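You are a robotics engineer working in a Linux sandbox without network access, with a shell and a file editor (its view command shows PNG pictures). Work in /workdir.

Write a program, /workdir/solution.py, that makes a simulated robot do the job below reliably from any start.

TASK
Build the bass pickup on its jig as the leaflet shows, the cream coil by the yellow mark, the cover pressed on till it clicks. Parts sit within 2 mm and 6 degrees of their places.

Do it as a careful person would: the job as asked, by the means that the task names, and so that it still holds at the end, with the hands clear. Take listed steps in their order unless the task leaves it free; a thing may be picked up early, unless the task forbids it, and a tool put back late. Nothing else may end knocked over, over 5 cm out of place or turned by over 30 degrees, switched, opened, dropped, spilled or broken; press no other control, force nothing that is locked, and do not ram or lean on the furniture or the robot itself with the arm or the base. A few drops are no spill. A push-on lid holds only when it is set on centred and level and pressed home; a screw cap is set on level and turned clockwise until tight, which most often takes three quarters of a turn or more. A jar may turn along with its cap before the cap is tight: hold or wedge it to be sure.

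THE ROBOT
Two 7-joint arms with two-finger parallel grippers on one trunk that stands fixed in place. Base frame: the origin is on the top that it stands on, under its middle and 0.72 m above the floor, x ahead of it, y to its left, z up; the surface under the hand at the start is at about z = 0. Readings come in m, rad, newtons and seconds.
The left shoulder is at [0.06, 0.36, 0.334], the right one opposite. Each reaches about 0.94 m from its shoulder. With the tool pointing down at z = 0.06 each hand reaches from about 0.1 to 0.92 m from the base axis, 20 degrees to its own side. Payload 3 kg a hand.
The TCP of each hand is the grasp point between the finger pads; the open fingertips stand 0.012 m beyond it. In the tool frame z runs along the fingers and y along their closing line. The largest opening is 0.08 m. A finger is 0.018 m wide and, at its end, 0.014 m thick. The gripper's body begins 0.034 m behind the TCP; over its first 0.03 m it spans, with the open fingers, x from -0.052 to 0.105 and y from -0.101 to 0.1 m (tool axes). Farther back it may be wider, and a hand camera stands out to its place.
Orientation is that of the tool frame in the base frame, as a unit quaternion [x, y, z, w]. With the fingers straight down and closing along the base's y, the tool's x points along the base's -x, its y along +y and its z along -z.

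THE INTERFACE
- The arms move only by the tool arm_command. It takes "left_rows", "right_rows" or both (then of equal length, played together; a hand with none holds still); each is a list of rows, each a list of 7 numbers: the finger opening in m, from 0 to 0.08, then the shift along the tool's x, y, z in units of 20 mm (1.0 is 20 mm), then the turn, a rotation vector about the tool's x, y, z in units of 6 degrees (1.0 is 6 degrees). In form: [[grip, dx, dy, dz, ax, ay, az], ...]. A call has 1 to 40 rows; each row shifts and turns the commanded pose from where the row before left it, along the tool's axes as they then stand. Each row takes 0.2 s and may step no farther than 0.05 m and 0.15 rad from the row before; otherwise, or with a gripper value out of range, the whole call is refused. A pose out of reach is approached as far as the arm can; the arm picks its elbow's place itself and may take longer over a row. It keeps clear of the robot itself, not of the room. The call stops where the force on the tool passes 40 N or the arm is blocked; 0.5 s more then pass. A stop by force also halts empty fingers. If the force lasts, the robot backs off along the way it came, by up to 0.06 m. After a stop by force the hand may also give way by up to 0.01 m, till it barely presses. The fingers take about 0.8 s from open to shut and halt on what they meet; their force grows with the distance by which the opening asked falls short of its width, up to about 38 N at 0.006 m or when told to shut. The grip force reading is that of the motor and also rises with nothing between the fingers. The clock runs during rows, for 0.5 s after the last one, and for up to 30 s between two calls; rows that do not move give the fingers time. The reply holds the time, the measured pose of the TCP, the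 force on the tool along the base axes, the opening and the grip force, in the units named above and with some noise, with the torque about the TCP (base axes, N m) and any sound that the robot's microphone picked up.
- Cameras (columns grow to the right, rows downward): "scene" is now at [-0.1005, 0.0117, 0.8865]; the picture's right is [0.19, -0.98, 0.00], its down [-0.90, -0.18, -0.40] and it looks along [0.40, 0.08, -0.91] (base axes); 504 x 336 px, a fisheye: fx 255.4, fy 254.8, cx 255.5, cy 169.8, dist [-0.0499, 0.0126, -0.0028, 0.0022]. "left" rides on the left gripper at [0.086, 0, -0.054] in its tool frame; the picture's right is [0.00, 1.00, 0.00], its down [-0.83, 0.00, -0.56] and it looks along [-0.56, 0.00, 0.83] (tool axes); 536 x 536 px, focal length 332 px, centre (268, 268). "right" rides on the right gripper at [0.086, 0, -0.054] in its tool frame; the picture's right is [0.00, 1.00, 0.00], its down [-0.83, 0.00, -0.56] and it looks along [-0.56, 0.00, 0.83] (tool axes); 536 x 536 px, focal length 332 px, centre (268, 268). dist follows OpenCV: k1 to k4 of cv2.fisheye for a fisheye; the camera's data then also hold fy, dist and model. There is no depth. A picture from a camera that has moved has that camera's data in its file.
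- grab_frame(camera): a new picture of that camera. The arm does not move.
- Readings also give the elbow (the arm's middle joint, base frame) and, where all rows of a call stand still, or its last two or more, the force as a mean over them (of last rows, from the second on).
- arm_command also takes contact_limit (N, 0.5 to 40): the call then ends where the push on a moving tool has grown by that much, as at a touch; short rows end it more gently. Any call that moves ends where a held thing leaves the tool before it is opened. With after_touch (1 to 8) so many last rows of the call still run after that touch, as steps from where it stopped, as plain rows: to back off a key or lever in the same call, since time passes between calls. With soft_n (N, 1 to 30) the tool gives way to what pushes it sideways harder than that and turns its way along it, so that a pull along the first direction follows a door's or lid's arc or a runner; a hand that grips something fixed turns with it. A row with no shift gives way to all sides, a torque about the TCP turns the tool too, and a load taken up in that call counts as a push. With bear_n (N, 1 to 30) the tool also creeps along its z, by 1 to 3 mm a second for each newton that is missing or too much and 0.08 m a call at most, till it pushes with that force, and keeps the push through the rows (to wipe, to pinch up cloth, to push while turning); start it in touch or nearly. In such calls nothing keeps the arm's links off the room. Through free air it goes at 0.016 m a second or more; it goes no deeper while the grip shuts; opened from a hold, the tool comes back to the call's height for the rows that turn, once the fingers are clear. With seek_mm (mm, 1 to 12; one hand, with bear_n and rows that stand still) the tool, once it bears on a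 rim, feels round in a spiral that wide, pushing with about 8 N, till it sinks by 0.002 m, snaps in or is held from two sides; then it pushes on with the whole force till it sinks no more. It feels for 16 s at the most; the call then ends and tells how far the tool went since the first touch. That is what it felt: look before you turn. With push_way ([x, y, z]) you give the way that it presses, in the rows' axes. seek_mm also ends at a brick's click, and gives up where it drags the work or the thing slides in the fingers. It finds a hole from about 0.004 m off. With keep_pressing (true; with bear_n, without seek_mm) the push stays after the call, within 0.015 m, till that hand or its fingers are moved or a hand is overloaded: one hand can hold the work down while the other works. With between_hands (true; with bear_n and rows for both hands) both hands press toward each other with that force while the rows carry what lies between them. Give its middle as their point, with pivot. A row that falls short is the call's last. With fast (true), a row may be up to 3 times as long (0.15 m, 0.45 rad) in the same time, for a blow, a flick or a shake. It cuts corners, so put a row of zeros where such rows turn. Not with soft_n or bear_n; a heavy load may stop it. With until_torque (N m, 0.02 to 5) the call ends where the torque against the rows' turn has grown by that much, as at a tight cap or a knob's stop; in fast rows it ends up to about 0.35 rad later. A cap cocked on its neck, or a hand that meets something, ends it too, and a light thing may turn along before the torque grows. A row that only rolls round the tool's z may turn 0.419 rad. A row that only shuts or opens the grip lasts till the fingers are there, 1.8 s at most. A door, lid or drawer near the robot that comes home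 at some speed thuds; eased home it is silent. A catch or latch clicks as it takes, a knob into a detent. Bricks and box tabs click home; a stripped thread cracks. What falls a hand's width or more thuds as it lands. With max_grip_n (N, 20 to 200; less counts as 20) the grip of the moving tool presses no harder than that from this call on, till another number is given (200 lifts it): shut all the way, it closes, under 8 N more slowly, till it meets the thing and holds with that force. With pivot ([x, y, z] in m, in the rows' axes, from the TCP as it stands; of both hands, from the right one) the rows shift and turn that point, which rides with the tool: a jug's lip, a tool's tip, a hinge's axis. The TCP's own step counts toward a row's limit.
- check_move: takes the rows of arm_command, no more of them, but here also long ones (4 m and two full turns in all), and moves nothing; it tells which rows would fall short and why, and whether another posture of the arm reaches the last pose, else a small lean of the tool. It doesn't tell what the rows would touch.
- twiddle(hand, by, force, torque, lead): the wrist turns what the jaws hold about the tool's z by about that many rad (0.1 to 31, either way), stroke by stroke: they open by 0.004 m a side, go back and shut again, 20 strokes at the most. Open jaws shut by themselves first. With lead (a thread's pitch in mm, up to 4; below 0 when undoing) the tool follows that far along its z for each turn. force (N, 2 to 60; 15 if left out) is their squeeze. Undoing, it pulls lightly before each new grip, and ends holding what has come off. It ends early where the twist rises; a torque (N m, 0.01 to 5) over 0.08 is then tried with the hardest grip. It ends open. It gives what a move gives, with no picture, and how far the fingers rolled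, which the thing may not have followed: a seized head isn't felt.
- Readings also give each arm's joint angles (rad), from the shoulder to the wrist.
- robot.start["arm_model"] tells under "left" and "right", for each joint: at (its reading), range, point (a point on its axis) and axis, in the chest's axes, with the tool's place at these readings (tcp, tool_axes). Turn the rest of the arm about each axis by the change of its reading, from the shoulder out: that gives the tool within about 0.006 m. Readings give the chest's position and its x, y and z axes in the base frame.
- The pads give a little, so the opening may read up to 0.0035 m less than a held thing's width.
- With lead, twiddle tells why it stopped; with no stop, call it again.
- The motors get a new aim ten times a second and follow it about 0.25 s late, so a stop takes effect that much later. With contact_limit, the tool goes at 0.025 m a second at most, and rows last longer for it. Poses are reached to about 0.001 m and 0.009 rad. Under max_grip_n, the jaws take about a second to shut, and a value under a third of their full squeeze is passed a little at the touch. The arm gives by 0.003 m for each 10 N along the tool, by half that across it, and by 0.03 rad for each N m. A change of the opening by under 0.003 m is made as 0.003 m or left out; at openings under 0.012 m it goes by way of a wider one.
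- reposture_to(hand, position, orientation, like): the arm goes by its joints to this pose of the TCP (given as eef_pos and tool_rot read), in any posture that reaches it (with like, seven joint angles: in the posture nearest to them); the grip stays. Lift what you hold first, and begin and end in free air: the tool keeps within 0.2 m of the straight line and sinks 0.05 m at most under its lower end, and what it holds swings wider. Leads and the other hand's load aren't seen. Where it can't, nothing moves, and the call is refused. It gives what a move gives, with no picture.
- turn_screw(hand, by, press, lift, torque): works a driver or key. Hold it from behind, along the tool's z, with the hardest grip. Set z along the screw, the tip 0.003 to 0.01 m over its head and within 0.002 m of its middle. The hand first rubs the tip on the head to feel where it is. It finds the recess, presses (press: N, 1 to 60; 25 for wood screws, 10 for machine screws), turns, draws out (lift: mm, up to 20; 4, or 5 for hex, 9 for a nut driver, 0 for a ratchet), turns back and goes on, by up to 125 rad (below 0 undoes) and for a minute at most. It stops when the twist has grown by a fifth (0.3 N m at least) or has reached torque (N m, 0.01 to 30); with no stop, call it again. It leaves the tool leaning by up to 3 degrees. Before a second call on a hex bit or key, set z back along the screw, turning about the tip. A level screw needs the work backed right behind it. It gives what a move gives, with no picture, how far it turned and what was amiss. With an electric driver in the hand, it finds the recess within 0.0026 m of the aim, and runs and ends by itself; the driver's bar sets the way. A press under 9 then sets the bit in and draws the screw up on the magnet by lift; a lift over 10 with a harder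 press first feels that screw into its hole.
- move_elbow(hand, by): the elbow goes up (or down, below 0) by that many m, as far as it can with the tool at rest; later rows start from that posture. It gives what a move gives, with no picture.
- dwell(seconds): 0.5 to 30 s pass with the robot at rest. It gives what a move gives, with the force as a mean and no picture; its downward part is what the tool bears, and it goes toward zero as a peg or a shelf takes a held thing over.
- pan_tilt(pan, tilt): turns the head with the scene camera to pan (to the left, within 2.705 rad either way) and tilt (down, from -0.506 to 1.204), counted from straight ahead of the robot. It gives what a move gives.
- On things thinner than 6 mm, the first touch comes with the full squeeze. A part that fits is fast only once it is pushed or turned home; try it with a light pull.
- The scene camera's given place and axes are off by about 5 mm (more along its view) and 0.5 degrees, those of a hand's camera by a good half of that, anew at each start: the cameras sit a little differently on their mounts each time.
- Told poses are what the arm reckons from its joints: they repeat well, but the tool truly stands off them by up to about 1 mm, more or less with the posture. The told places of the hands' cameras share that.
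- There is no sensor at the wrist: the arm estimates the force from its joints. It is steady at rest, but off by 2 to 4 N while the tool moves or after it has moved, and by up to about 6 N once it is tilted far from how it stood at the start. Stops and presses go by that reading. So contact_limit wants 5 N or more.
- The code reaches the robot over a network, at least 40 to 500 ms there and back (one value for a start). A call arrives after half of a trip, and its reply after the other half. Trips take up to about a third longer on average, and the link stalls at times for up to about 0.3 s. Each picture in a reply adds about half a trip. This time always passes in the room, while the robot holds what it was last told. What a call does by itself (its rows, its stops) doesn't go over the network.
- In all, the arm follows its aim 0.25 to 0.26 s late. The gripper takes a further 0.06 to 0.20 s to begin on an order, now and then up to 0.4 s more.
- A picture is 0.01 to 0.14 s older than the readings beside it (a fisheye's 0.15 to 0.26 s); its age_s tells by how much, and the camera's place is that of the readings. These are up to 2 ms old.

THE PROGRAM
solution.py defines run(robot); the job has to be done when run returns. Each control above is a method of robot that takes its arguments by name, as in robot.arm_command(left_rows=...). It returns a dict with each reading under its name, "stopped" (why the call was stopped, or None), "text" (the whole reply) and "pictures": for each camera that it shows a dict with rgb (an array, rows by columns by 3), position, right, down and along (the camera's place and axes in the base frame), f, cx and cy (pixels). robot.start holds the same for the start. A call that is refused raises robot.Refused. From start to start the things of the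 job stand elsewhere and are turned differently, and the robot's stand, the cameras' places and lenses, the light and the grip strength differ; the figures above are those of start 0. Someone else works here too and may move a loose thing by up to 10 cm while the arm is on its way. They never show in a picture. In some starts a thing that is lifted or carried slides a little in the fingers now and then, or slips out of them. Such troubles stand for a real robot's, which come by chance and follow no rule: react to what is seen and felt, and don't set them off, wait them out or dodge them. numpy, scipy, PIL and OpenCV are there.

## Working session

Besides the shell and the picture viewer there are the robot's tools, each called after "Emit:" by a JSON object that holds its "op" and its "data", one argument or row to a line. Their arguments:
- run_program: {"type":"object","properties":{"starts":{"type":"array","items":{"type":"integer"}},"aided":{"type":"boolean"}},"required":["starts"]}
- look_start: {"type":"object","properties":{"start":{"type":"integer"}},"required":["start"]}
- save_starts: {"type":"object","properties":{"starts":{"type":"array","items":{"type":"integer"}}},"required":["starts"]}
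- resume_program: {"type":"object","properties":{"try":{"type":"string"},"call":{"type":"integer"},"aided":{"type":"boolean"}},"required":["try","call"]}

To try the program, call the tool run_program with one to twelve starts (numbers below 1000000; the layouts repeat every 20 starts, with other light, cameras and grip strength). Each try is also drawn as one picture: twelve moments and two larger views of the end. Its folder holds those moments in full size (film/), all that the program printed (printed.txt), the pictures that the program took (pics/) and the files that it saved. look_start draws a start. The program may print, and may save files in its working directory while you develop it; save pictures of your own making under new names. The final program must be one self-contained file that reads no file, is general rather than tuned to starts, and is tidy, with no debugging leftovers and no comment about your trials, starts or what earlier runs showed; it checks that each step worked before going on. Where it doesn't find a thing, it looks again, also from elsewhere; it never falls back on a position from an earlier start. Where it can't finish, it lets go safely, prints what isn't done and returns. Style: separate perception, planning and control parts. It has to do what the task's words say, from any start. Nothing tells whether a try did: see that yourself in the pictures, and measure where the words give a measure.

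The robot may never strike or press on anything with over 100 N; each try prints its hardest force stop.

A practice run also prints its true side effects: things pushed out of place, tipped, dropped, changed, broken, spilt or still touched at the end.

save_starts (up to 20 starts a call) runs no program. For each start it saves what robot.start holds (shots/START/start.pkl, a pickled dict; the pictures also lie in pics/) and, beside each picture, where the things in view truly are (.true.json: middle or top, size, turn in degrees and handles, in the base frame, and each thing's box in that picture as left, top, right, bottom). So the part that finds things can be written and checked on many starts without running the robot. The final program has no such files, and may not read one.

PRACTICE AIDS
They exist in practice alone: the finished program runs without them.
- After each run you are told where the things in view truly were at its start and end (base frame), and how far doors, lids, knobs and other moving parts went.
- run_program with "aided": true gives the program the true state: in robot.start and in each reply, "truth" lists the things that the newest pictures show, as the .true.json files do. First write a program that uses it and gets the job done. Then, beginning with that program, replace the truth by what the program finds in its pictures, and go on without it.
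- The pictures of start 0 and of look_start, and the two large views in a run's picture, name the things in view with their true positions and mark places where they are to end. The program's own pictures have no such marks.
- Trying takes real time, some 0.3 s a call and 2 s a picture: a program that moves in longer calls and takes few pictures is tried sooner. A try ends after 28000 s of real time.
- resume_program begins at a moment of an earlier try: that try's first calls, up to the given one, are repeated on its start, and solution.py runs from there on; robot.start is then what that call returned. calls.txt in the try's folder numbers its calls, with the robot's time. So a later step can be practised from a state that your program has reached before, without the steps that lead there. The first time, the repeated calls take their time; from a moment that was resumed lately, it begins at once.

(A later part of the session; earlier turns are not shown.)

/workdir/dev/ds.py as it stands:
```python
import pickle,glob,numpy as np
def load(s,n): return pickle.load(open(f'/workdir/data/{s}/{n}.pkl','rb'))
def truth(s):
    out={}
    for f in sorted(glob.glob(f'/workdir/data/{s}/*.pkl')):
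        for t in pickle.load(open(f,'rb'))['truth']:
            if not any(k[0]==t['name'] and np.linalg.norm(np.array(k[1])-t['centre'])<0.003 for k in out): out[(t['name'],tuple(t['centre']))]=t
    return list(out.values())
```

```bash
cd /workdir && ls && ls src dev runs | head -100 && cat src/a_geometry.py src/b_parts.py
```

```text
data
dev
pics
runs
shots
solution.py
src
start0
truth.py
dev:
build.py
collect_v0.py
collect_v1.py
common.py
ctl0.py
dims.py
ds.py
kin0.py
lib0.py
mont.py
proto1.py
proto2.py
show.py
spy.py
t1.py
t10.py
t11.py
t12.py
t13.py
t14.py
t15.py
t16.py
t2.py
t3.py
t4.py
t5.py
t6.py
t7.py
t8.py
t9.py
util.py

runs:
002_start0
003_start0
004_start0
005_start0
006_start0
006_start1
007_start0
008_start0
008_start1
008_start2
008_start3
008_start4
008_start5
008_start6
008_start7
008_start8
008_start9
009_start10
009_start11
009_start12
009_start13
009_start14
009_start15
009_start16
009_start17
009_start18
009_start19
010_start12
011_start12

src:
a_geometry.py
b_parts.py
c_vision.py
d_finding.py
e_kinematics.py
g_control.py
"""Builds the bass pickup on its jig: base plate, ferrite bar, coils, pole pieces and cover."""
import itertools
from dataclasses import dataclass

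import cv2
import numpy as np
from scipy import fft, ndimage
from scipy.spatial.transform import Rotation

MM = 0.001
UP = np.array([0.0, 0.0, 1.0])


class Failure(Exception):
    """A step did not work."""


# ======================================================================== geometry
# A pose is a 4 x 4 matrix. Lengths are in metres and angles in degrees.

def shift(x=0.0, y=0.0, z=0.0):
    pose = np.eye(4)
    pose[:3, 3] = x, y, z
    return pose


def turn(axis, degrees):
    pose = np.eye(4)
    i, j = {"x": (1, 2), "y": (2, 0), "z": (0, 1)}[axis]
    c, s = np.cos(np.radians(degrees)), np.sin(np.radians(degrees))
    pose[i, i], pose[i, j], pose[j, i], pose[j, j] = c, -s, s, c
    return pose


def nudge(step):
    """The pose for three shifts and a rotation vector."""
    pose = shift(*step[:3])
    pose[:3, :3] = cv2.Rodrigues(np.asarray(step[3:], float))[0]
    return pose


def step_of(pose):
    """The inverse of nudge."""
    return np.r_[pose[:3, 3], Rotation.from_matrix(pose[:3, :3]).as_rotvec()]


def inverse(pose):
    result = np.eye(4)
    result[:3, :3] = pose[:3, :3].T
    result[:3, 3] = -pose[:3, :3].T @ pose[:3, 3]
    return result


def carry(pose, points):
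    return np.asarray(points) @ pose[:3, :3].T + pose[:3, 3]


def unit(vectors):
    return vectors / np.maximum(np.linalg.norm(vectors, axis=-1, keepdims=True), 1e-12)


def wrap(degrees, period=360.0):
    return (degrees + period / 2) % period - period / 2


def yaw_of(pose):
    return np.degrees(np.arctan2(pose[1, 0], pose[0, 0]))


def tilt_of(pose):
    return np.degrees(np.arccos(np.clip(pose[2, 2], -1, 1)))


def distance(a, b):
    return np.linalg.norm(a[:3, 3] - b[:3, 3])


def angle(a, b):
    return np.degrees(np.arccos(np.clip((np.trace(a[:3, :3].T @ b[:3, :3]) - 1) / 2, -1, 1)))


def tool_down(position, heading, pitch=0.0):
    """Fingers down and the camera facing along heading; pitch makes the camera look more steeply."""
    return shift(*position) @ turn("z", heading) @ turn("y", 180 + pitch)


def heading_of(tool):
    return np.degrees(np.arctan2(-tool[0, 1], tool[1, 1]))


def raised(pose, height):
    return shift(z=height) @ pose


# ======================================================================== the parts
# A flat part's frame lies in the middle of its underside, x along its length, z up.
# A pole piece's frame lies in its middle, z along its axis. Figures here are in millimetres.

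PINS = [(x, y) for x in (-39.5, 39.5) for y in (-12.0, 12.0)]
BORES = (-28.5, -9.5, 9.5, 28.5)
RACK_HOLES = [(x, y) for x in (-95.0, -61.0, -27.0, 7.0) for y in (-23.0, 23.0)]
TOP = [(0, 0, 1), (0, 0, 1)]


def line(start, end, faces=TOP, spacing=3.0, radius=0.0):
    """Samples of a straight edge, one per row: point, tangent, the normals of the two faces that
    meet there, and a radius that is not zero where the edge is the outline of a round rod."""
    start, end = np.array(start, float), np.array(end, float)
    count = max(2, round(np.linalg.norm(end - start) / spacing))
    return [[*(start + (end - start) * (i + 0.5) / count) * MM, *unit(end - start), *faces[0], *faces[1], radius * MM]
            for i in range(count)]


def circle(x, y, z, radius, count, facing=1):
    return [[(x + radius * np.cos(a)) * MM, (y + radius * np.sin(a)) * MM, z * MM, -np.sin(a), np.cos(a), 0,
             0, 0, facing, 0, 0, facing, 0] for a in (np.arange(count) + 0.5) * 2 * np.pi / count]


def polygon(corners, z, spacing=3.0):
    return [row for a, b in zip(corners, corners[1:] + corners[:1]) for row in line((*a, z), (*b, z), TOP, spacing)]


def rectangle(length, width, z, spacing=3.0):
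    x, y = length / 2, width / 2
    return polygon([(-x, -y), (x, -y), (x, y), (-x, y)], z, spacing)


def skirt(length, width, z=0.0, spacing=6.0):
    """The lower edges of a box, each seen only together with its side."""
    rows = rectangle(length, width, z, spacing)
    return [[*row[:6], row[4], -row[3], 0, row[4], -row[3], 0, 0] for row in rows]


def rod(x, y, low, high, radius, spacing):
    return [row for side in (-1, 1) for row in line((x, y, low), (x, y, high), TOP, spacing, side * radius)]


def holes(places, z, radius, count):
    return [row for x, y in places for row in circle(x, y, z, radius, count)]


def plate_edges():
    rows = holes(PINS, 2, 1.95, 10)
    for side in (-1, 1):
        rows += line((side * 45.2, -23, 2), (side * 45.2, 23, 2))
        rows += line((-34, side * 23.7, 8), (34, side * 23.7, 8)) + line((-34, side * 21.9, 8), (34, side * 21.9, 8), spacing=6)
        rows += line((37, side * 24, 2), (44, side * 24, 2)) + line((-37, side * 24, 2), (-44, side * 24, 2))
    return rows


def bar_edges():
    rows = skirt(67.8, 12.3)
    for side in (-1, 1):
        rows += line((-33, side * 6.15, 6), (33, side * 6.15, 6)) + line((side * 33.9, -5, 6), (side * 33.9, 5, 6), spacing=0.6)
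    return rows


def coil_edges():
    return (rectangle(88.6, 23.6, 13) + skirt(88.6, 23.6) + holes([(x, 0) for x in BORES], 13, 4.5, 12)
            + holes([(-39.5, 0), (39.5, 0)], 13, 1.6, 8))


def cover_edges():
    return (rectangle(95.6, 53.6, 23) + skirt(95.6, 53.6, 0.6) + holes(PINS, 23, 1.8, 6)
            + holes([(x, y) for x in BORES for y in (-12, 12)], 23, 4.95, 10))


def jig_edges():
    mark = polygon([(-14.8, -44.2), (14.8, -44.2), (0, -30.95)], 20.2, 1.5)
    return rectangle(140.7, 89.8, 18.85) + mark + [row for x, y in PINS for row in rod(1.009 * x, 1.009 * y, 23, 46, 1.59, 3)]


def pole_edges():
    ends = [[*row[:9], row[4], -row[3], 0, 0] for end in (-1, 1) for row in circle(0, 0, end * 10.8, 4.5, 16, end)]
    return ends + rod(0, 0, -10, 10, 4.75, 3)


def pole_board_edges():
    rack = polygon([(-111, -37), (24, -37), (24, 37), (-111, 37)], 16, 4)
    return rack + holes(RACK_HOLES, 16, 5, 8) + rectangle(240, 125, 8, 10)


class Part:
    """A kind of thing: its size and the edges that show in pictures."""

    def __init__(self, name, size, edges):
        self.name, self.size, self.edges = name, np.array(size) * MM, np.array(edges, float)


JIG = Part("jig", (140, 90, 20), jig_edges())
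POLE_BOARD = Part("pole board", (240, 125, 16), pole_board_edges())
COIL_BOARD = Part("coil board", (240, 170, 8), rectangle(240, 170, 8, 6))
PLATE = Part("base plate", (90, 48, 8), plate_edges())
BAR = Part("ferrite bar", (68, 12, 6), bar_edges())
CREAM = Part("cream coil", (88, 23, 13), coil_edges())
RED = Part("red coil", (88, 23, 13), coil_edges())
COVER = Part("cover", (96, 54, 23), cover_edges())
POLE = Part("pole piece", (9.5, 9.5, 22), pole_edges())
```

```bash
cd /workdir && cat src/c_vision.py src/d_finding.py src/e_kinematics.py src/g_control.py
```

```text
# ======================================================================== perception: matching edges

def sample(image, pixels):
    """The image's values at fractional pixel positions (zero outside of it)."""
    flat = np.asarray(pixels, np.float32).reshape(-1, 2)
    padded = np.concatenate([flat, np.zeros((-len(flat) % 256, 2), np.float32)]).reshape(-1, 256, 2)
    values = cv2.remap(image, padded, None, cv2.INTER_LINEAR).reshape(len(padded) * 256, -1)
    return values[:len(flat)].reshape(*np.shape(pixels)[:-1], -1)


def blur(image, sigma):
    return cv2.GaussianBlur(image, (0, 0), sigma)


def gradients(image):
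    return [cv2.Scharr(image, cv2.CV_32F, dx, 1 - dx, scale=1 / 32) for dx in (1, 0)]


def edge_field(gx, gy, floor):
    """Edge directions as doubled angles: of length one on a clear edge, near zero in noise."""
    xx, yy, xy = (gx * gx).sum(-1), (gy * gy).sum(-1), (gx * gy).sum(-1)
    strength = xx + yy
    total = 0.5 * strength + 0.5 * cv2.dilate(strength, np.ones((3, 3), np.uint8)) + floor
    return np.dstack([(xx - yy) / total, 2 * xy / total])


def camera_pose(picture):
    pose = shift(*picture["position"])
    pose[:3, :3] = Rotation.from_matrix(np.column_stack([picture["right"], picture["down"], picture["along"]])).as_matrix()
    return pose


class Camera:
    """Where a hand camera is told to sit on its tool, and the correction found for that."""

    def __init__(self, picture, tool):
        self.mount = inverse(tool) @ camera_pose(picture)
        self.correction = np.eye(4)


class View:
    """A hand camera's picture, prepared for matching edges."""

    def __init__(self, picture, camera, tool_position, gap):
        self.camera = camera
        self.tool = camera_pose(picture) @ inverse(camera.mount)
        self.tool[:3, 3] = tool_position
        self.focal, self.centre = picture["f"], np.array([picture["cx"], picture["cy"]]) - 0.5
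        self.rgb = np.asarray(picture["rgb"], np.float32)
        tone = np.sqrt(blur(self.rgb, 0.7) + 6.0)
        red, green, blue = cv2.split(tone)
        self.tone = np.dstack([tone.mean(-1), blur(red - green, 0.8), blur((red + green) / 2 - blue, 0.8)])
        self.gx, self.gy = gradients(self.tone)
        self.noise = float(np.median((self.gx ** 2 + self.gy ** 2).sum(-1)[::3, ::3])) + 2e-4
        self.free = self._beside_fingers(gap)
        columns, rows = np.meshgrid(*(np.arange(n, dtype=np.float32) for n in self.rgb.shape[1::-1]))
        rays = unit(np.dstack([columns - self.centre[0], rows - self.centre[1], np.full_like(rows, self.focal)]))
        self.steep = rays @ self.pose[2, :3] < -0.55
        self._fields = {0: edge_field(self.gx, self.gy, 8 * self.noise) * self.free[..., None]}

    @property
    def pose(self):
        return self.tool @ self.camera.mount @ self.camera.correction

    def project(self, points):
        local = carry(inverse(self.pose), points)
        return local[..., :2] / np.maximum(local[..., 2:], 0.005) * self.focal + self.centre

    def field(self, sigma):
        if sigma not in self._fields:
            self._fields[sigma] = blur(self._fields[0], sigma) * np.float32(np.hypot(1.0, sigma / 1.3))
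        return self._fields[sigma]

    def _beside_fingers(self, gap):
        """A mask of the picture without its rim and the gripper's own fingers."""
        free = np.zeros(self.rgb.shape[:2], np.float32)
        free[4:-24, 4:-4] = 1
        for side in (-1, 1):
            pad = itertools.product((-10, 10), (-0.5, 15), (-7, 13))
            knuckle = itertools.product((-12, 12), (8, 27), (-38, -17))
            wrist = itertools.product((-10, 10), (7, 16), (-6,))
            for corners in (list(pad), [*knuckle, *wrist]):
                points = (np.array(corners) * MM + [0, gap / 2, 0]) * [1, side, 1]
                outline = cv2.convexHull(np.round(self.project(carry(self.tool, points))).astype(np.int32))
                cv2.fillConvexPoly(free, outline, 0)
        return free


def outline(view, edges, poses):
    """For one pose or many: the edge samples' places, pixels, picture normals and visibility."""
    turned = np.swapaxes(poses[..., :3, :3], -1, -2)
    points, tangents = edges[:, :3] @ turned + poses[..., None, :3, 3], edges[:, 3:6] @ turned
    to_eye = unit(view.pose[:3, 3] - points)
    facing = np.maximum((edges[:, 6:9] @ turned * to_eye).sum(-1), (edges[:, 9:12] @ turned * to_eye).sum(-1))
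    radius = edges[:, 12:]
    if radius.any():
        across = np.cross(tangents, to_eye)
        points = points + radius * unit(across)
        facing = np.where(radius[:, 0] != 0, np.linalg.norm(across, axis=-1) - 0.1, facing)
    pixels = view.project(points)
    along = unit(view.project(points + 0.2 * MM * tangents) - pixels)
    seen = np.clip((facing - 0.08) / 0.15, 0, 1) * sample(view.free, pixels)[..., 0]
    return points, pixels, along[..., ::-1] * [1, -1], seen


def agreement(views, edges, poses, sigma=0):
    """How well the pictures' edges follow the model's, from about 0 (chance) to 1."""
    total = weight = 0.0
    for view in views:
        _, pixels, normals, seen = outline(view, edges, poses)
        field = sample(view.field(sigma), pixels)
        nx, ny = normals[..., 0], normals[..., 1]
        total = total + (seen * np.minimum(field[..., 0] * (nx * nx - ny * ny) + field[..., 1] * 2 * nx * ny, 1)).sum(-1)
        weight = weight + seen.sum(-1)
    return total / np.maximum(weight, 0.3 * len(edges) * min(len(views), 3))


def edge_offsets(view, pixels, normals, reach):
    """Along each normal: how far off the nearest clear edge is in pixels, and how clear it is."""
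    steps = np.arange(-reach - 0.5, reach + 0.75, 0.5)
    probes = pixels[:, None] + steps[:, None] * normals[:, None]
    gx, gy = sample(view.gx, probes), sample(view.gy, probes)
    nx, ny = normals[:, None, :1], normals[:, None, 1:]
    across, along = ((gx * nx + gy * ny) ** 2).sum(-1), ((gy * nx - gx * ny) ** 2).sum(-1)
    clear = np.maximum(across - 2 * along, 0) / (across + along + 8 * view.noise) * sample(view.free, probes)[..., 0]
    slope = ndimage.convolve1d(np.sqrt(across), [0.25, 0.5, 0.25], axis=1, mode="nearest")
    before, here, after = slope[:, :-2], slope[:, 1:-1], slope[:, 2:]
    clear = clear[:, 1:-1] * ((here >= before) & (here > after))
    best = np.arange(len(pixels)), (clear * here ** 0.3 * np.exp(-0.7 * (steps[1:-1] / reach) ** 2)).argmax(1)
    peak = 0.25 * (before - after)[best] / np.minimum((before - 2 * here + after)[best], -1e-9)
    return steps[1:-1][best[1]] + np.clip(peak, -0.25, 0.25), clear[best]


def edge_equations(view, edges, pose, reach):
    """Weighted linear equations that tie edge offsets to small moves of the part and the camera."""
    points, pixels, normals, seen = outline(view, edges, pose)
    offsets, clear = edge_offsets(view, pixels, normals, reach)
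    weights = np.sqrt(seen * clear / (1 + (offsets / (0.45 * reach)) ** 2) ** 2)
    eye = view.pose
    in_camera, in_part = carry(inverse(eye), points), carry(inverse(pose), points)
    depth = in_camera[:, 2:]
    pull = np.c_[normals, -(normals * in_camera[:, :2]).sum(1, keepdims=True) / depth] * view.focal / depth
    pull_on_part = pull @ eye[:3, :3].T @ pose[:3, :3]
    by_part = np.c_[pull_on_part, np.cross(in_part, pull_on_part)]
    by_camera = -np.c_[pull, np.cross(in_camera, pull)]
    return by_part * weights[:, None], by_camera * weights[:, None], offsets * weights


def leeway(x, y, z, about_x, about_y, about_z):
    """How far a pose may be off along its own axes (mm) and about them (degrees)."""
    return np.maximum(np.r_[np.array([x, y, z]) * MM, np.radians([about_x, about_y, about_z])], 1e-7)


def refine(views, edges, pose, slack, prior=None, reaches=(4, 3, 2, 1.5, 1.5)):
    """Pulls a pose that is nearly right onto the pictures' edges."""
    prior = pose if prior is None else prior
    for reach in reaches:
        by_part, _, offsets = map(np.concatenate, zip(*(edge_equations(view, edges, pose, reach) for view in views)))
        step = np.linalg.solve(by_part.T @ by_part + np.diag(slack ** -2.0),
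                               by_part.T @ offsets - step_of(inverse(prior) @ pose) / slack ** 2)
        pose = pose @ nudge(step)
    return pose


def search(views, edges, pose, slack, sigmas=(5, 5, 3, 3, 1.5, 1.5), count=160):
    """Finds the best match near a rough pose by sampling ever more narrowly around it."""
    random = np.random.default_rng(0)
    edges = edges[random.permutation(len(edges))[:90]]
    mean, spread = np.zeros(6), np.eye(6)
    for sigma in sigmas:
        trials = np.vstack([mean, random.multivariate_normal(mean, spread, count)])
        moves = np.tile(np.eye(4), (len(trials), 1, 1))
        moves[:, :3, 3] = trials[:, :3] * slack[:3]
        moves[:, :3, :3] = Rotation.from_rotvec(trials[:, 3:] * slack[3:]).as_matrix()
        scores = agreement(views, edges, pose @ moves, sigma) - 0.002 * (trials ** 2).sum(1)
        best = trials[np.argsort(-scores)[:count // 10]]
        spread = 0.7 * (best - mean).T @ (best - mean) / len(best) + 0.15 * spread
        mean = best[:len(best) // 2].mean(0)
    return pose @ nudge(mean * slack)


def calibrate(camera, views, edges, pose, slack):
    """Fits the camera's correction and a fixed thing's pose to views from several sides."""
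    prior, slack = pose, np.r_[slack, leeway(4, 4, 4, 0.5, 0.5, 0.5)]
    for reach in (16, 12, 9, 6, 4, 3, 2, 1.5, 1.5, 1.5):
        by_part, by_camera, offsets = map(np.concatenate, zip(*(edge_equations(view, edges, pose, reach) for view in views)))
        both = np.c_[by_part, by_camera]
        drift = np.r_[step_of(inverse(prior) @ pose), step_of(camera.correction)]
        step = np.linalg.solve(both.T @ both + np.diag(slack ** -2.0), both.T @ offsets - drift / slack ** 2)
        pose, camera.correction = pose @ nudge(step[:6]), camera.correction @ nudge(step[6:])
    return pose


# ======================================================================== perception: finding things

def plan_view(views, corner, shape, height, cell):
    """The views' edges laid on a level plane, as complex doubled angles, and how many views see each cell."""
    field, cover = np.zeros(shape, np.complex64), np.zeros(shape, np.float32)
    for view in views:
        to_camera = (inverse(view.pose) @ shift(*corner, height))[:3, [0, 1, 3]] * [cell, cell, 1]
        lens = np.array([[view.focal, 0, view.centre[0]], [0, view.focal, view.centre[1]], [0, 0, 1]])
        laid = cv2.warpPerspective(np.dstack([view.tone, view.free * view.steep]), lens @ to_camera, shape[::-1],
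                                   flags=cv2.INTER_LINEAR | cv2.WARP_INVERSE_MAP)
        rows, columns = np.ogrid[:shape[0], :shape[1]]
        ahead = to_camera[2, 0] * columns + to_camera[2, 1] * rows + to_camera[2, 2] > 0
        seen = (cv2.erode(laid[..., 3], np.ones((5, 5), np.uint8)) > 0.99) & ahead
        edges = edge_field(*gradients(laid[..., :3]), 14 * view.noise)
        field += (edges[..., 0] + 1j * edges[..., 1]) * seen
        cover += seen
    return field, cover


def proposals(views, edges, levels, yaws, area, cell, count):
    """Likely poses of a thing that rests at one of the levels, best first: its plan is slid over the area."""
    corner, shape = area[0], tuple(fft.next_fast_len(int(n)) for n in (area[1] - area[0])[::-1] / cell)
    spectra = []
    for level in levels:
        field, cover = plan_view(views, corner, shape, level + np.median(edges[:, 2]), cell)
        spectra.append(ndimage.fourier_gaussian(fft.fft2(field / (cover + 0.7)), 0.8))
    best, choice = np.full(shape, -1, np.float32), np.zeros((*shape, 2))
    for yaw in yaws:
        places, tangents = carry(turn("z", yaw), edges[:, :3]), carry(turn("z", yaw), edges[:, 3:6])
        template = np.zeros(shape, np.complex64)
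        np.add.at(template, tuple(np.round(places[:, 1::-1] / cell).astype(int).T), -(tangents[:, 0] + 1j * tangents[:, 1]) ** 2)
        template = fft.fft2(template / len(edges)).conj()
        for level, spectrum in zip(levels, spectra):
            scores = fft.ifft2(spectrum * template).real
            choice[scores > best] = level, yaw
            best = np.maximum(best, scores)
    peaks = np.argwhere((best == ndimage.maximum_filter(best, 9)) & (best > 0.02))
    peaks = sorted(map(tuple, peaks), key=lambda peak: -best[peak])[:count]
    return [shift(*(corner + np.array(peak[::-1]) * cell), choice[peak][0]) @ turn("z", choice[peak][1]) for peak in peaks]


# ======================================================================== planning: what the arms reach

class Kinematics:
    """One arm's joints, as the robot describes them."""

    def __init__(self, start, side):
        model = start["arm_model"][side]
        chest = shift(*start["chest position"])
        chest[:3, :3] = np.transpose(start["chest axes"])
        self.zero = np.array(model["at"])
        self.low, self.high = np.transpose(model["range"])
        self.points = carry(chest, model["point"])
        self.axes = unit(np.array(model["axis"]) @ chest[:3, :3].T)
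        tool = shift(*model["tcp"])
        tool[:3, :3] = Rotation.from_matrix(np.transpose(model["tool_axes"])).as_matrix()
        self.tool = chest @ tool
        self.shoulder = self.points[0]

    def forward(self, joints):
        """The tool's pose, and a point on each joint's axis with that axis."""
        pose, points, axes = np.eye(4), [], []
        for point, axis, change in zip(self.points, self.axes, joints - self.zero):
            points.append(carry(pose, point))
            axes.append(pose[:3, :3] @ axis)
            joint = nudge(np.r_[point, axis * change])
            joint[:3, 3] -= joint[:3, :3] @ point
            pose = pose @ joint
        return pose @ self.tool, np.array(points), np.array(axes)

    def bearing(self, point):
        return np.degrees(np.arctan2(point[1] - self.shoulder[1], point[0] - self.shoulder[0]))

    def posture(self, pose):
        """Joint angles that reach the pose with the elbow up, or None."""
        bearing, sense = self.bearing(pose[:3, 3]), np.sign(self.axes[0, 2])
        middle = np.degrees(self.low[6] + self.high[6]) / 2
        roll = middle + wrap((bearing - heading_of(pose)) * sense - middle)
        margin = np.array([0.1, 0.1, 0.1, 0.06, 0.1, 0.1, 0.15])
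        low, high = self.low + margin, self.high - margin
        low[3] = 0.95
        for swing in (0.0, 0.5, -0.5):
            joints = np.array([np.radians(bearing) * sense - swing, 0.2, swing, 2.2, 0.0, 0.7, np.radians(roll)])
            for _ in range(40):
                reached, points, axes = self.forward(joints)
                twist = cv2.Rodrigues(pose[:3, :3] @ reached[:3, :3].T)[0].ravel()
                error = np.r_[pose[:3, 3] - reached[:3, 3], 0.3 * twist]
                if np.linalg.norm(error) < 1e-4:
                    return joints
                jacobian = np.vstack([np.cross(axes, reached[:3, 3] - points).T, 0.3 * axes.T])
                step = jacobian.T @ np.linalg.solve(jacobian @ jacobian.T + 1e-4 * np.eye(6), error)
                joints = np.clip(joints + step * min(1.0, 0.3 / np.abs(step).max()), low, high)
        return None


# ======================================================================== control

WIDE_OPEN = 0.08


class Arm:
    """Moves one arm and keeps track of its readings and of the pose that it was last told."""

    def __init__(self, robot, side):
        self.robot, self.side = robot, side
        self.kinematics = Kinematics(robot.start, side)
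        self.opening = WIDE_OPEN
        self._read(robot.start)
        self.aim = self.pose
        self.camera = Camera(robot.start["pictures"][side], self.pose)

    def _read(self, reply):
        self.text = reply.get("text") or ""
        self.pose = shift(*reply[f"{self.side}_eef_pos"])
        self.pose[:3, :3] = Rotation.from_quat(reply[f"{self.side}_tool_rot"]).as_matrix()
        self.gap = reply[f"{self.side}_finger_gap"]
        self.joints = np.array(reply[f"{self.side}_joint angles"])
        self.force = np.array(reply.get(f"{self.side}_mean force", reply[f"{self.side}_contact_force"]))
        arrived = not reply.get("stopped") and "out of reach" not in self.text
        if not arrived:
            self.aim = self.pose
        return arrived

    def _rows(self, poses, stride):
        rows, start = [], self.aim
        for pose in poses:
            way = step_of(inverse(start) @ pose)
            count = int(np.ceil(max(distance(start, pose) / stride, angle(start, pose) / 8, 1e-6)))
            for i in range(count):
                step = step_of(inverse(nudge(way * i / count)) @ nudge(way * (i + 1) / count))
                rows.append([float(self.opening), *(step[:3] / 0.02).tolist(), *(np.degrees(step[3:]) / 6).tolist()])
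            start = pose
        return rows

    def move(self, *poses, stride=0.04, rest=0, **limits):
        """Goes through the poses on straight lines and tells whether it got to the end."""
        rows = self._rows([*poses, *[poses[-1]] * rest], stride)
        self.aim = poses[-1]
        return all(self._read(self.robot.arm_command(**{f"{self.side}_rows": rows[first:first + 40]}, **limits))
                   for first in range(0, len(rows), 40))

    def grip(self, opening):
        self.opening = opening
        self.move(self.aim, rest=3)

    def travel(self, pose):
        """Goes a long way through free air, into a known posture."""
        posture = self.kinematics.posture(pose)
        if posture is None:
            return False
        try:
            reply = self.robot.reposture_to(hand=self.side, position=pose[:3, 3].tolist(), like=posture.tolist(),
                                            orientation=Rotation.from_matrix(pose[:3, :3]).as_quat().tolist())
        except self.robot.Refused:
            return self.move(pose)
        self.aim = pose
        return self._read(reply)

    def trim(self, pose, tolerance=0.25 * MM):
        """Takes out what is left between the tool's measured place and the pose, across the vertical."""
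        for _ in range(4):
            error = (pose - self.pose)[:2, 3]
            if np.linalg.norm(error) < tolerance:
                break
            self.move(shift(*0.7 * error) @ self.aim, rest=1)

    def look(self):
        self._read(self.robot.dwell(seconds=0.5))
        picture = self.robot.grab_frame(camera=self.side)["pictures"][self.side]
        return View(picture, self.camera, self.pose[:3, 3], self.gap)
```

```bash
cd /workdir && cat dev/spy.py dev/proto1.py dev/common.py dev/build.py dev/show.py
```

```text
import pickle as _pk, time as _tm, traceback as _tb
_LOG=[]
def log(*a):
    with np.printoptions(suppress=True,linewidth=200,precision=4): _LOG.append(' '.join(str(x) for x in a))
def fmt(T): s=step_of(T);return np.r_[s[:3]*1000,np.degrees(s[3:])].round(2)
class Spy:
    """dev only: logs calls, saves pictures"""
    def __init__(s,robot):
        s._r=robot;s.start=robot.start;s.Refused=robot.Refused;s.n=0;s.truth=robot.start.get('truth');s.last=robot.start
    def __getattr__(s,name):
        f=getattr(s._r,name)
        def g(**k):
            s.n+=1
            try: r=f(**k)
            except s._r.Refused as e:
                log(f'  #{s.n}',name,'REFUSED',str(e)[:200]);raise
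            if r.get('truth') is not None: s.truth=r['truth']
            if name=='grab_frame':
                c=k['camera'];d=dict(r['pictures'][c]);d['rgb']=cv2.imencode('.png',d['rgb'])[1]
                _pk.dump(dict(side=c,picture=d,pos=s.last.get(c+'_eef_pos'),gap=s.last.get(c+'_finger_gap'),truth=r.get('truth'),camera=(CAMS[c].mount,CAMS[c].correction) if c in CAMS else None),open(f'v{s.n:04d}.pkl','wb'))
                log(f'  #{s.n} PIC',c)
            elif name=='check_move': log(f'  #{s.n} check',r['text'][:150])
            else:
                s.last=r
                side=k.get('hand') or ('left' if 'left_rows' in k else 'right' if 'right_rows' in k else None)
                extra=[l for l in r['text'].splitlines() if l and not l.startswith(('left_','right_','time_s','chest','head pan','left joints','right joints','stopped'))]
                if side: log(f'  #{s.n}',name[:5],side[0],f"t={r['time_s']:.1f}",(np.array(r[side+'_eef_pos'])*1000).round(1),'F',r.get(side+'_mean force',r[side+'_contact_force']),'gap',round(r[side+'_finger_gap']*1000,1),r[side+'_finger_force'],{a:b for a,b in k.items() if a not in('left_rows','right_rows','hand','position','orientation','like')} or '','q',np.round(r[side+'_joint angles'],2).tolist(),(r['stopped'] or '')[:90],' | '.join(extra)[:300])
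                elif extra: log(f'  #{s.n}',name,' | '.join(extra)[:300])
            return r
        return g
CAMS={}
_arm_init=Arm.__init__
def _init(self,robot,side): _arm_init(self,robot,side);CAMS[side]=self.camera
Arm.__init__=_init
def spied(fn):
    def run(robot):
        global SPY
        _LOG.clear();CAMS.clear();t=_tm.process_time()
        SPY=Spy(robot)
        try: fn(SPY)
        except Exception: print(_tb.format_exc()[-900:]);log(_tb.format_exc())
        finally:
            log('cpu',_tm.process_time()-t,'calls',SPY.n)
            open('log.txt','w').write('\n'.join(_LOG)+'\n')
    return run
def looking(target,heading,pitch,dist):
    p=tool_down([0,0,0],heading,pitch)
    at=carry(p,np.array([0.086,0,-0.054])+dist*np.array([-np.sin(np.radians(26)),0,np.cos(np.radians(26))]))
    return shift(*(np.array(target)-at))@p
@spied
def run(robot):
    L=Arm(robot,'left');R=Arm(robot,'right')
    known={}
    def seen():
        for t in robot.truth: known[t['name']]=t
    def tp(name):
        seen();t=[v for k,v in known.items() if name in k][0]
        return shift(*t['centre'][:2],t['foot_top_z'][0])@turn('z',t['yaw'])
    J=tp('jig');top=J[:3,3]+[0,0,0.02]
    R.move(shift(0,-0.10,0)@R.aim)
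    parkR=tool_down([0.26,-0.68,0.25],-58);parkL=tool_down([0.26,0.68,0.25],58)
    R.travel(parkR)
    L.move(shift(-0.08,0.06,0)@L.aim)
    L.travel(tool_down([0.29,0.05,0.24],0,15))
    L.travel(tool_down([0.27,0.05,0.17],-90,0))
    def cal(A,h0):
        V=[]
        for h,p in [(h0,0),(0,0),(2*h0,0),(h0,18)]:
            A.travel(looking(top,h,p,0.15));V.append(A.look());seen()
        A.jig=calibrate(A.camera,V,JIG.edges,J,leeway(5,5,.3,.1,.1,3));log('jig',A.side,fmt(inverse(J)@A.jig))
        A.h=h0
    cal(L,-90)
    L.travel(tool_down([0.30,0.10,0.2],-45,0));L.travel(parkL)
    R.travel(tool_down([0.385,-0.36,0.12],0,0));R.travel(tool_down([0.27,-0.10,0.12],50,0))
    cal(R,90)
    def flat(A,name,part,h,seat,stop,release):
        log('=====',name)
        P=tp(name)
        if abs(wrap(yaw_of(P)-A.h))>90: P=P@turn('z',180)
        G=tool_down([0,0,h*MM],0)
        A.travel(raised(P@G,0.08));v1=A.look()
        A.move(raised(P@G,0.04));v2=A.look()
        P1=refine([v1,v2],part.edges,P,leeway(3,3,.5,.3,.3,3),reaches=(6,4,3,2,1.5,1.5));log('part',fmt(inverse(P)@P1),agreement([v1,v2],part.edges,P1))
        A.opening=min(0.08,part.size[1]+0.016)
        A.move(raised(P1@G,0.02));A.move(P1@G,stride=0.004,contact_limit=8)
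        A.grip(0)
        held=inverse(A.pose)@P1
        A.move(raised(A.aim,0.095-A.aim[2,3]),stride=0.02)
        S=A.jig@shift(*np.array(seat)*MM)
        if abs(wrap(yaw_of(S)-A.h))>90: S=S@turn('z',180)
        A.travel(raised(S,0.075-S[2,3])@inverse(held))
        A.move(raised(S,0.058-S[2,3])@inverse(held))
        v=A.look()
        Q=refine([v],part.edges,v.tool@held,leeway(3,.5,.7,.7,2,.7),reaches=(6,4,3,2,1.5,1.5))
        log('inhand',fmt(inverse(held)@inverse(v.tool)@Q),fmt(inverse(Q)@v.tool@inverse(G)),agreement([v],part.edges,Q),'truth',fmt(inverse(Q)@tp(name)))
        held=inverse(v.tool)@Q
        T=raised(S,0.055-S[2,3])@inverse(held)
        A.move(T,rest=2);A.trim(T)
        A.move(raised(S,stop*MM)@inverse(held),stride=0.002,contact_limit=8)
        A.move(A.aim,rest=2)
        log('at',fmt(inverse(S)@A.pose@held))
        A.grip(part.size[1]+release*MM)
        A.move(raised(A.aim,0.095-A.aim[2,3]),stride=0.02)
        A.grip(0.08);v=A.look();seen()
        Q=refine([v],part.edges,S,leeway(2,2,2,2,2,2));log('placed',fmt(inverse(S)@Q),agreement([v],part.edges,Q),[t for k,t in known.items() if name in k])
    R.travel(looking(top+[.04,.2,0],90,10,.25));R.look();seen()
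    flat(R,'plate',PLATE,12.5,(0,0,20),-1,8)
    flat(R,'ferrite',BAR,12.5,(0,0,22),-1,2)
    flat(R,'cream',CREAM,14,(0,-12,28),-1,8)
    flat(R,'red',RED,18,(0,12,28),8,8)
    R.travel(tool_down([0.27,-0.10,0.12],50,0));R.travel(tool_down([0.385,-0.36,0.12],0,0));R.travel(parkR)
    L.travel(tool_down([0.30,0.10,0.2],-45,0))
    L.travel(looking(top+[-.02,-.2,0],-90,12,.25));L.look()
    log(robot.truth)
    poles=[t for t in robot.truth if 'pole piece' in t['name'] and t['tilt']==0]
    A=L
    for col,y in(('silver',-12),('gold',12)):
        for t,x,e in zip([t for t in poles if col in t['name']],BORES,(0,0.7,1.4,2.1) if col=='gold' else (0,0,0,0)):
            log('=====',t)
            c=np.array(t['centre']);ztop=t['foot_top_z'][0]+0.022
            others=[np.array(o['centre'][:2])-c[:2] for o in poles if o is not t]+[tp('cover')[:2,3]-c[:2]]
            def clear(h):
                d=np.array([-np.sin(np.radians(h)),np.cos(np.radians(h))])
                return min(0.04,min(np.linalg.norm(o-k*0.02*d) for o in others for k in(-1,1)))-abs(h+90)*1e-5
            h=max(range(-150,-29,15),key=clear)
            T=tool_down([c[0],c[1],ztop+0.012-0.009],h)
            A.travel(raised(T,0.06));v1=A.look()
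            A.opening=0.022;A.move(raised(T,0.02));v2=A.look()
            P=refine([v1,v2],np.array(circle(0,0,0,4.4,24)),shift(c[0],c[1],ztop),leeway(2,2,.3,0,0,0));log('pole',P[:3,3])
            T=tool_down([P[0,3],P[1,3],ztop+0.003],h)
            A.move(T,stride=0.004,contact_limit=8);A.look()
            A.grip(0);held=inverse(A.pose)@shift(*P[:2,3],ztop)@turn('z',h);held[1,3]=0;log('held',fmt(held))
            A.move(raised(A.aim,0.09-A.aim[2,3]),stride=0.02)
            S=A.jig@shift(x*MM+e*MM,y*MM,0.044)
            A.travel(raised(S,0.042)@inverse(held));A.look()
            T=raised(S,0.021)@inverse(held)
            A.move(T,rest=2,stride=0.01);A.trim(T);A.look()
            A.move(raised(S,0.010)@inverse(held),stride=0.001,contact_limit=8)
            A.move(A.aim,rest=2);log('at',fmt(inverse(S)@A.pose@held))
            if (inverse(S)@A.pose@held)[2,3]>0.014:
                A.look()
                A.move(A.aim,rest=3,bear_n=8,seek_mm=3);A.aim=A.pose;log('at',fmt(inverse(S)@A.pose@held))
                A.move(raised(A.aim,0.010-(inverse(S)@A.pose@held)[2,3]),stride=0.001,contact_limit=8)
            A.grip(0.02)
            A.move(raised(A.aim,0.095-A.aim[2,3]),stride=0.02);A.grip(0.08);A.look()
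            log([(o['name'][:4],o['centre'],o['tilt']) for o in robot.truth if 'pole piece' in o['name'] and o['centre'][2]>0.025])
    flat(L,'cover',COVER,20,(0,0,20),0,10)
    S=A.jig@tool_down([0,0,0.012+0.043],0)
    A.grip(0.036);A.move(raised(S,0.012),rest=2)
    A.move(raised(S,-0.002),stride=0.001,contact_limit=6)
    for i in range(10):
        A.move(raised(A.aim,-0.0015),stride=0.001,rest=3)
        if abs(A.force[2])>30: break
    A.move(raised(S,0.05));A.grip(0.08);A.look();log([t for t in robot.truth if 'cover' in t['name']])
    A.travel(looking(top,0,-15,0.15));A.look()
import pickle,sys,glob,time
sys.path.insert(0,'/workdir/dev')
from ds import *
from PIL import Image
for _f in sorted(glob.glob('/workdir/src/*.py')): exec(compile(open(_f).read(),_f,'exec'))
np.set_printoptions(suppress=True,linewidth=200,precision=2)
def cam(s,side):
    st=pickle.load(open(f'/workdir/shots/{s}/start.pkl','rb'))
    T=shift(*st[side+'_eef_pos']);T[:3,:3]=Rotation.from_quat(st[side+'_tool_rot']).as_matrix()
    return Camera(st['pictures'][side],T)
def ccam(s,side):
    c=cam(s,side);c.correction=pickle.load(open('/workdir/data/cal.pkl','rb'))[s,side][0];return c
def view(s,n,c):
    d=load(s,n);return View(list(d['pictures'].values())[0],c,d['tool'][:3,3],d['gap'])
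def thing(s,name): return [t for t in truth(s) if name in t['name']][0]
def tpose(t,z=None): return shift(*t['centre'][:2],t['foot_top_z'][0] if z is None else z)@turn('z',t['yaw'])
def gam(rgb,g=0.55): return np.ascontiguousarray((255*(np.clip(rgb,0,255)/255.)**g).astype(np.uint8))
def draw(v,items,size=400,pad=14,g=0.55,full=False):
    px=[outline(v,e,p) for e,p in items]
    allp=np.concatenate([p[1] for p in px]) if px else np.zeros((1,2))
    c=(allp.min(0)+allp.max(0))/2;h=min((allp.max(0)-allp.min(0)).max()/2+pad,400)
    if full: c=np.array([267.5,267.5]);h=268
    k=size/(2*h);M=np.array([[k,0,size/2-k*c[0]],[0,k,size/2-k*c[1]]])
    im=cv2.warpAffine(gam(v.rgb,g),M,(size,size),flags=cv2.INTER_CUBIC)
    for i,(_,p,n,sn) in enumerate(px):
        for q in (p[sn>0.3]-c)*k+size/2: cv2.circle(im,(int(q[0]*8),int(q[1]*8)),7,[(0,255,255),(255,0,255),(0,255,0),(255,255,0)][i%4],-1,cv2.LINE_AA,3)
    return im
def sheet(ims,cols,f='/tmp/m.png'):
    ims=list(ims);h=max(i.shape[0] for i in ims);w=max(i.shape[1] for i in ims)
    W=np.zeros((h*((len(ims)+cols-1)//cols),w*cols,3),np.uint8)
    for k,i in enumerate(ims): W[h*(k//cols):h*(k//cols)+i.shape[0],w*(k%cols):w*(k%cols)+i.shape[1]]=i
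    Image.fromarray(W).save(f)
def label(im,t): cv2.putText(im,str(t),(3,14),0,0.45,(255,255,0),1,cv2.LINE_AA);return im
def fmt(T): s=step_of(T);return np.r_[s[:3]*1000,np.degrees(s[3:])].round(2)
def rload(run,n):
    d=pickle.load(open(glob.glob(f'/workdir/runs/{run}')[0]+f'/v{n:04d}.pkl','rb'));d['picture']['rgb']=cv2.imdecode(d['picture']['rgb'],-1);return d
def rview(run,n,camera=None):
    d=rload(run,n);c=Camera.__new__(Camera);c.mount,c.correction=d['camera']
    v=View(d['picture'],camera or c,np.array(d['pos']),d['gap']);v.truth=d['truth'];v.side=d['side'];return v
def rnums(run): return sorted(int(f[-8:-4]) for f in glob.glob(f'/workdir/runs/{run}/v*.pkl'))
import sys,glob
s=''.join(open(f).read() for f in sorted(glob.glob('/workdir/src/*.py')))
for f in sys.argv[1:]: s+='\n'+open(f).read()
open('/workdir/solution.py','w').write(s.rstrip()+'\n')
compile(s,'solution.py','exec')
from common import *
run=sys.argv[1];size=int(sys.argv[2])
ns=[]
for a in sys.argv[3:]:
    if '-' in a: lo,hi=map(int,a.split('-'));ns+=[n for n in rnums(run) if lo<=n<=hi]
    else: ns.append(int(a))
sheet([label(cv2.resize(gam(rload(run,n)['picture']['rgb'][::-1,::-1],0.7),(size,size),interpolation=cv2.INTER_AREA),n) for n in ns],min(len(ns),1620//size))
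```

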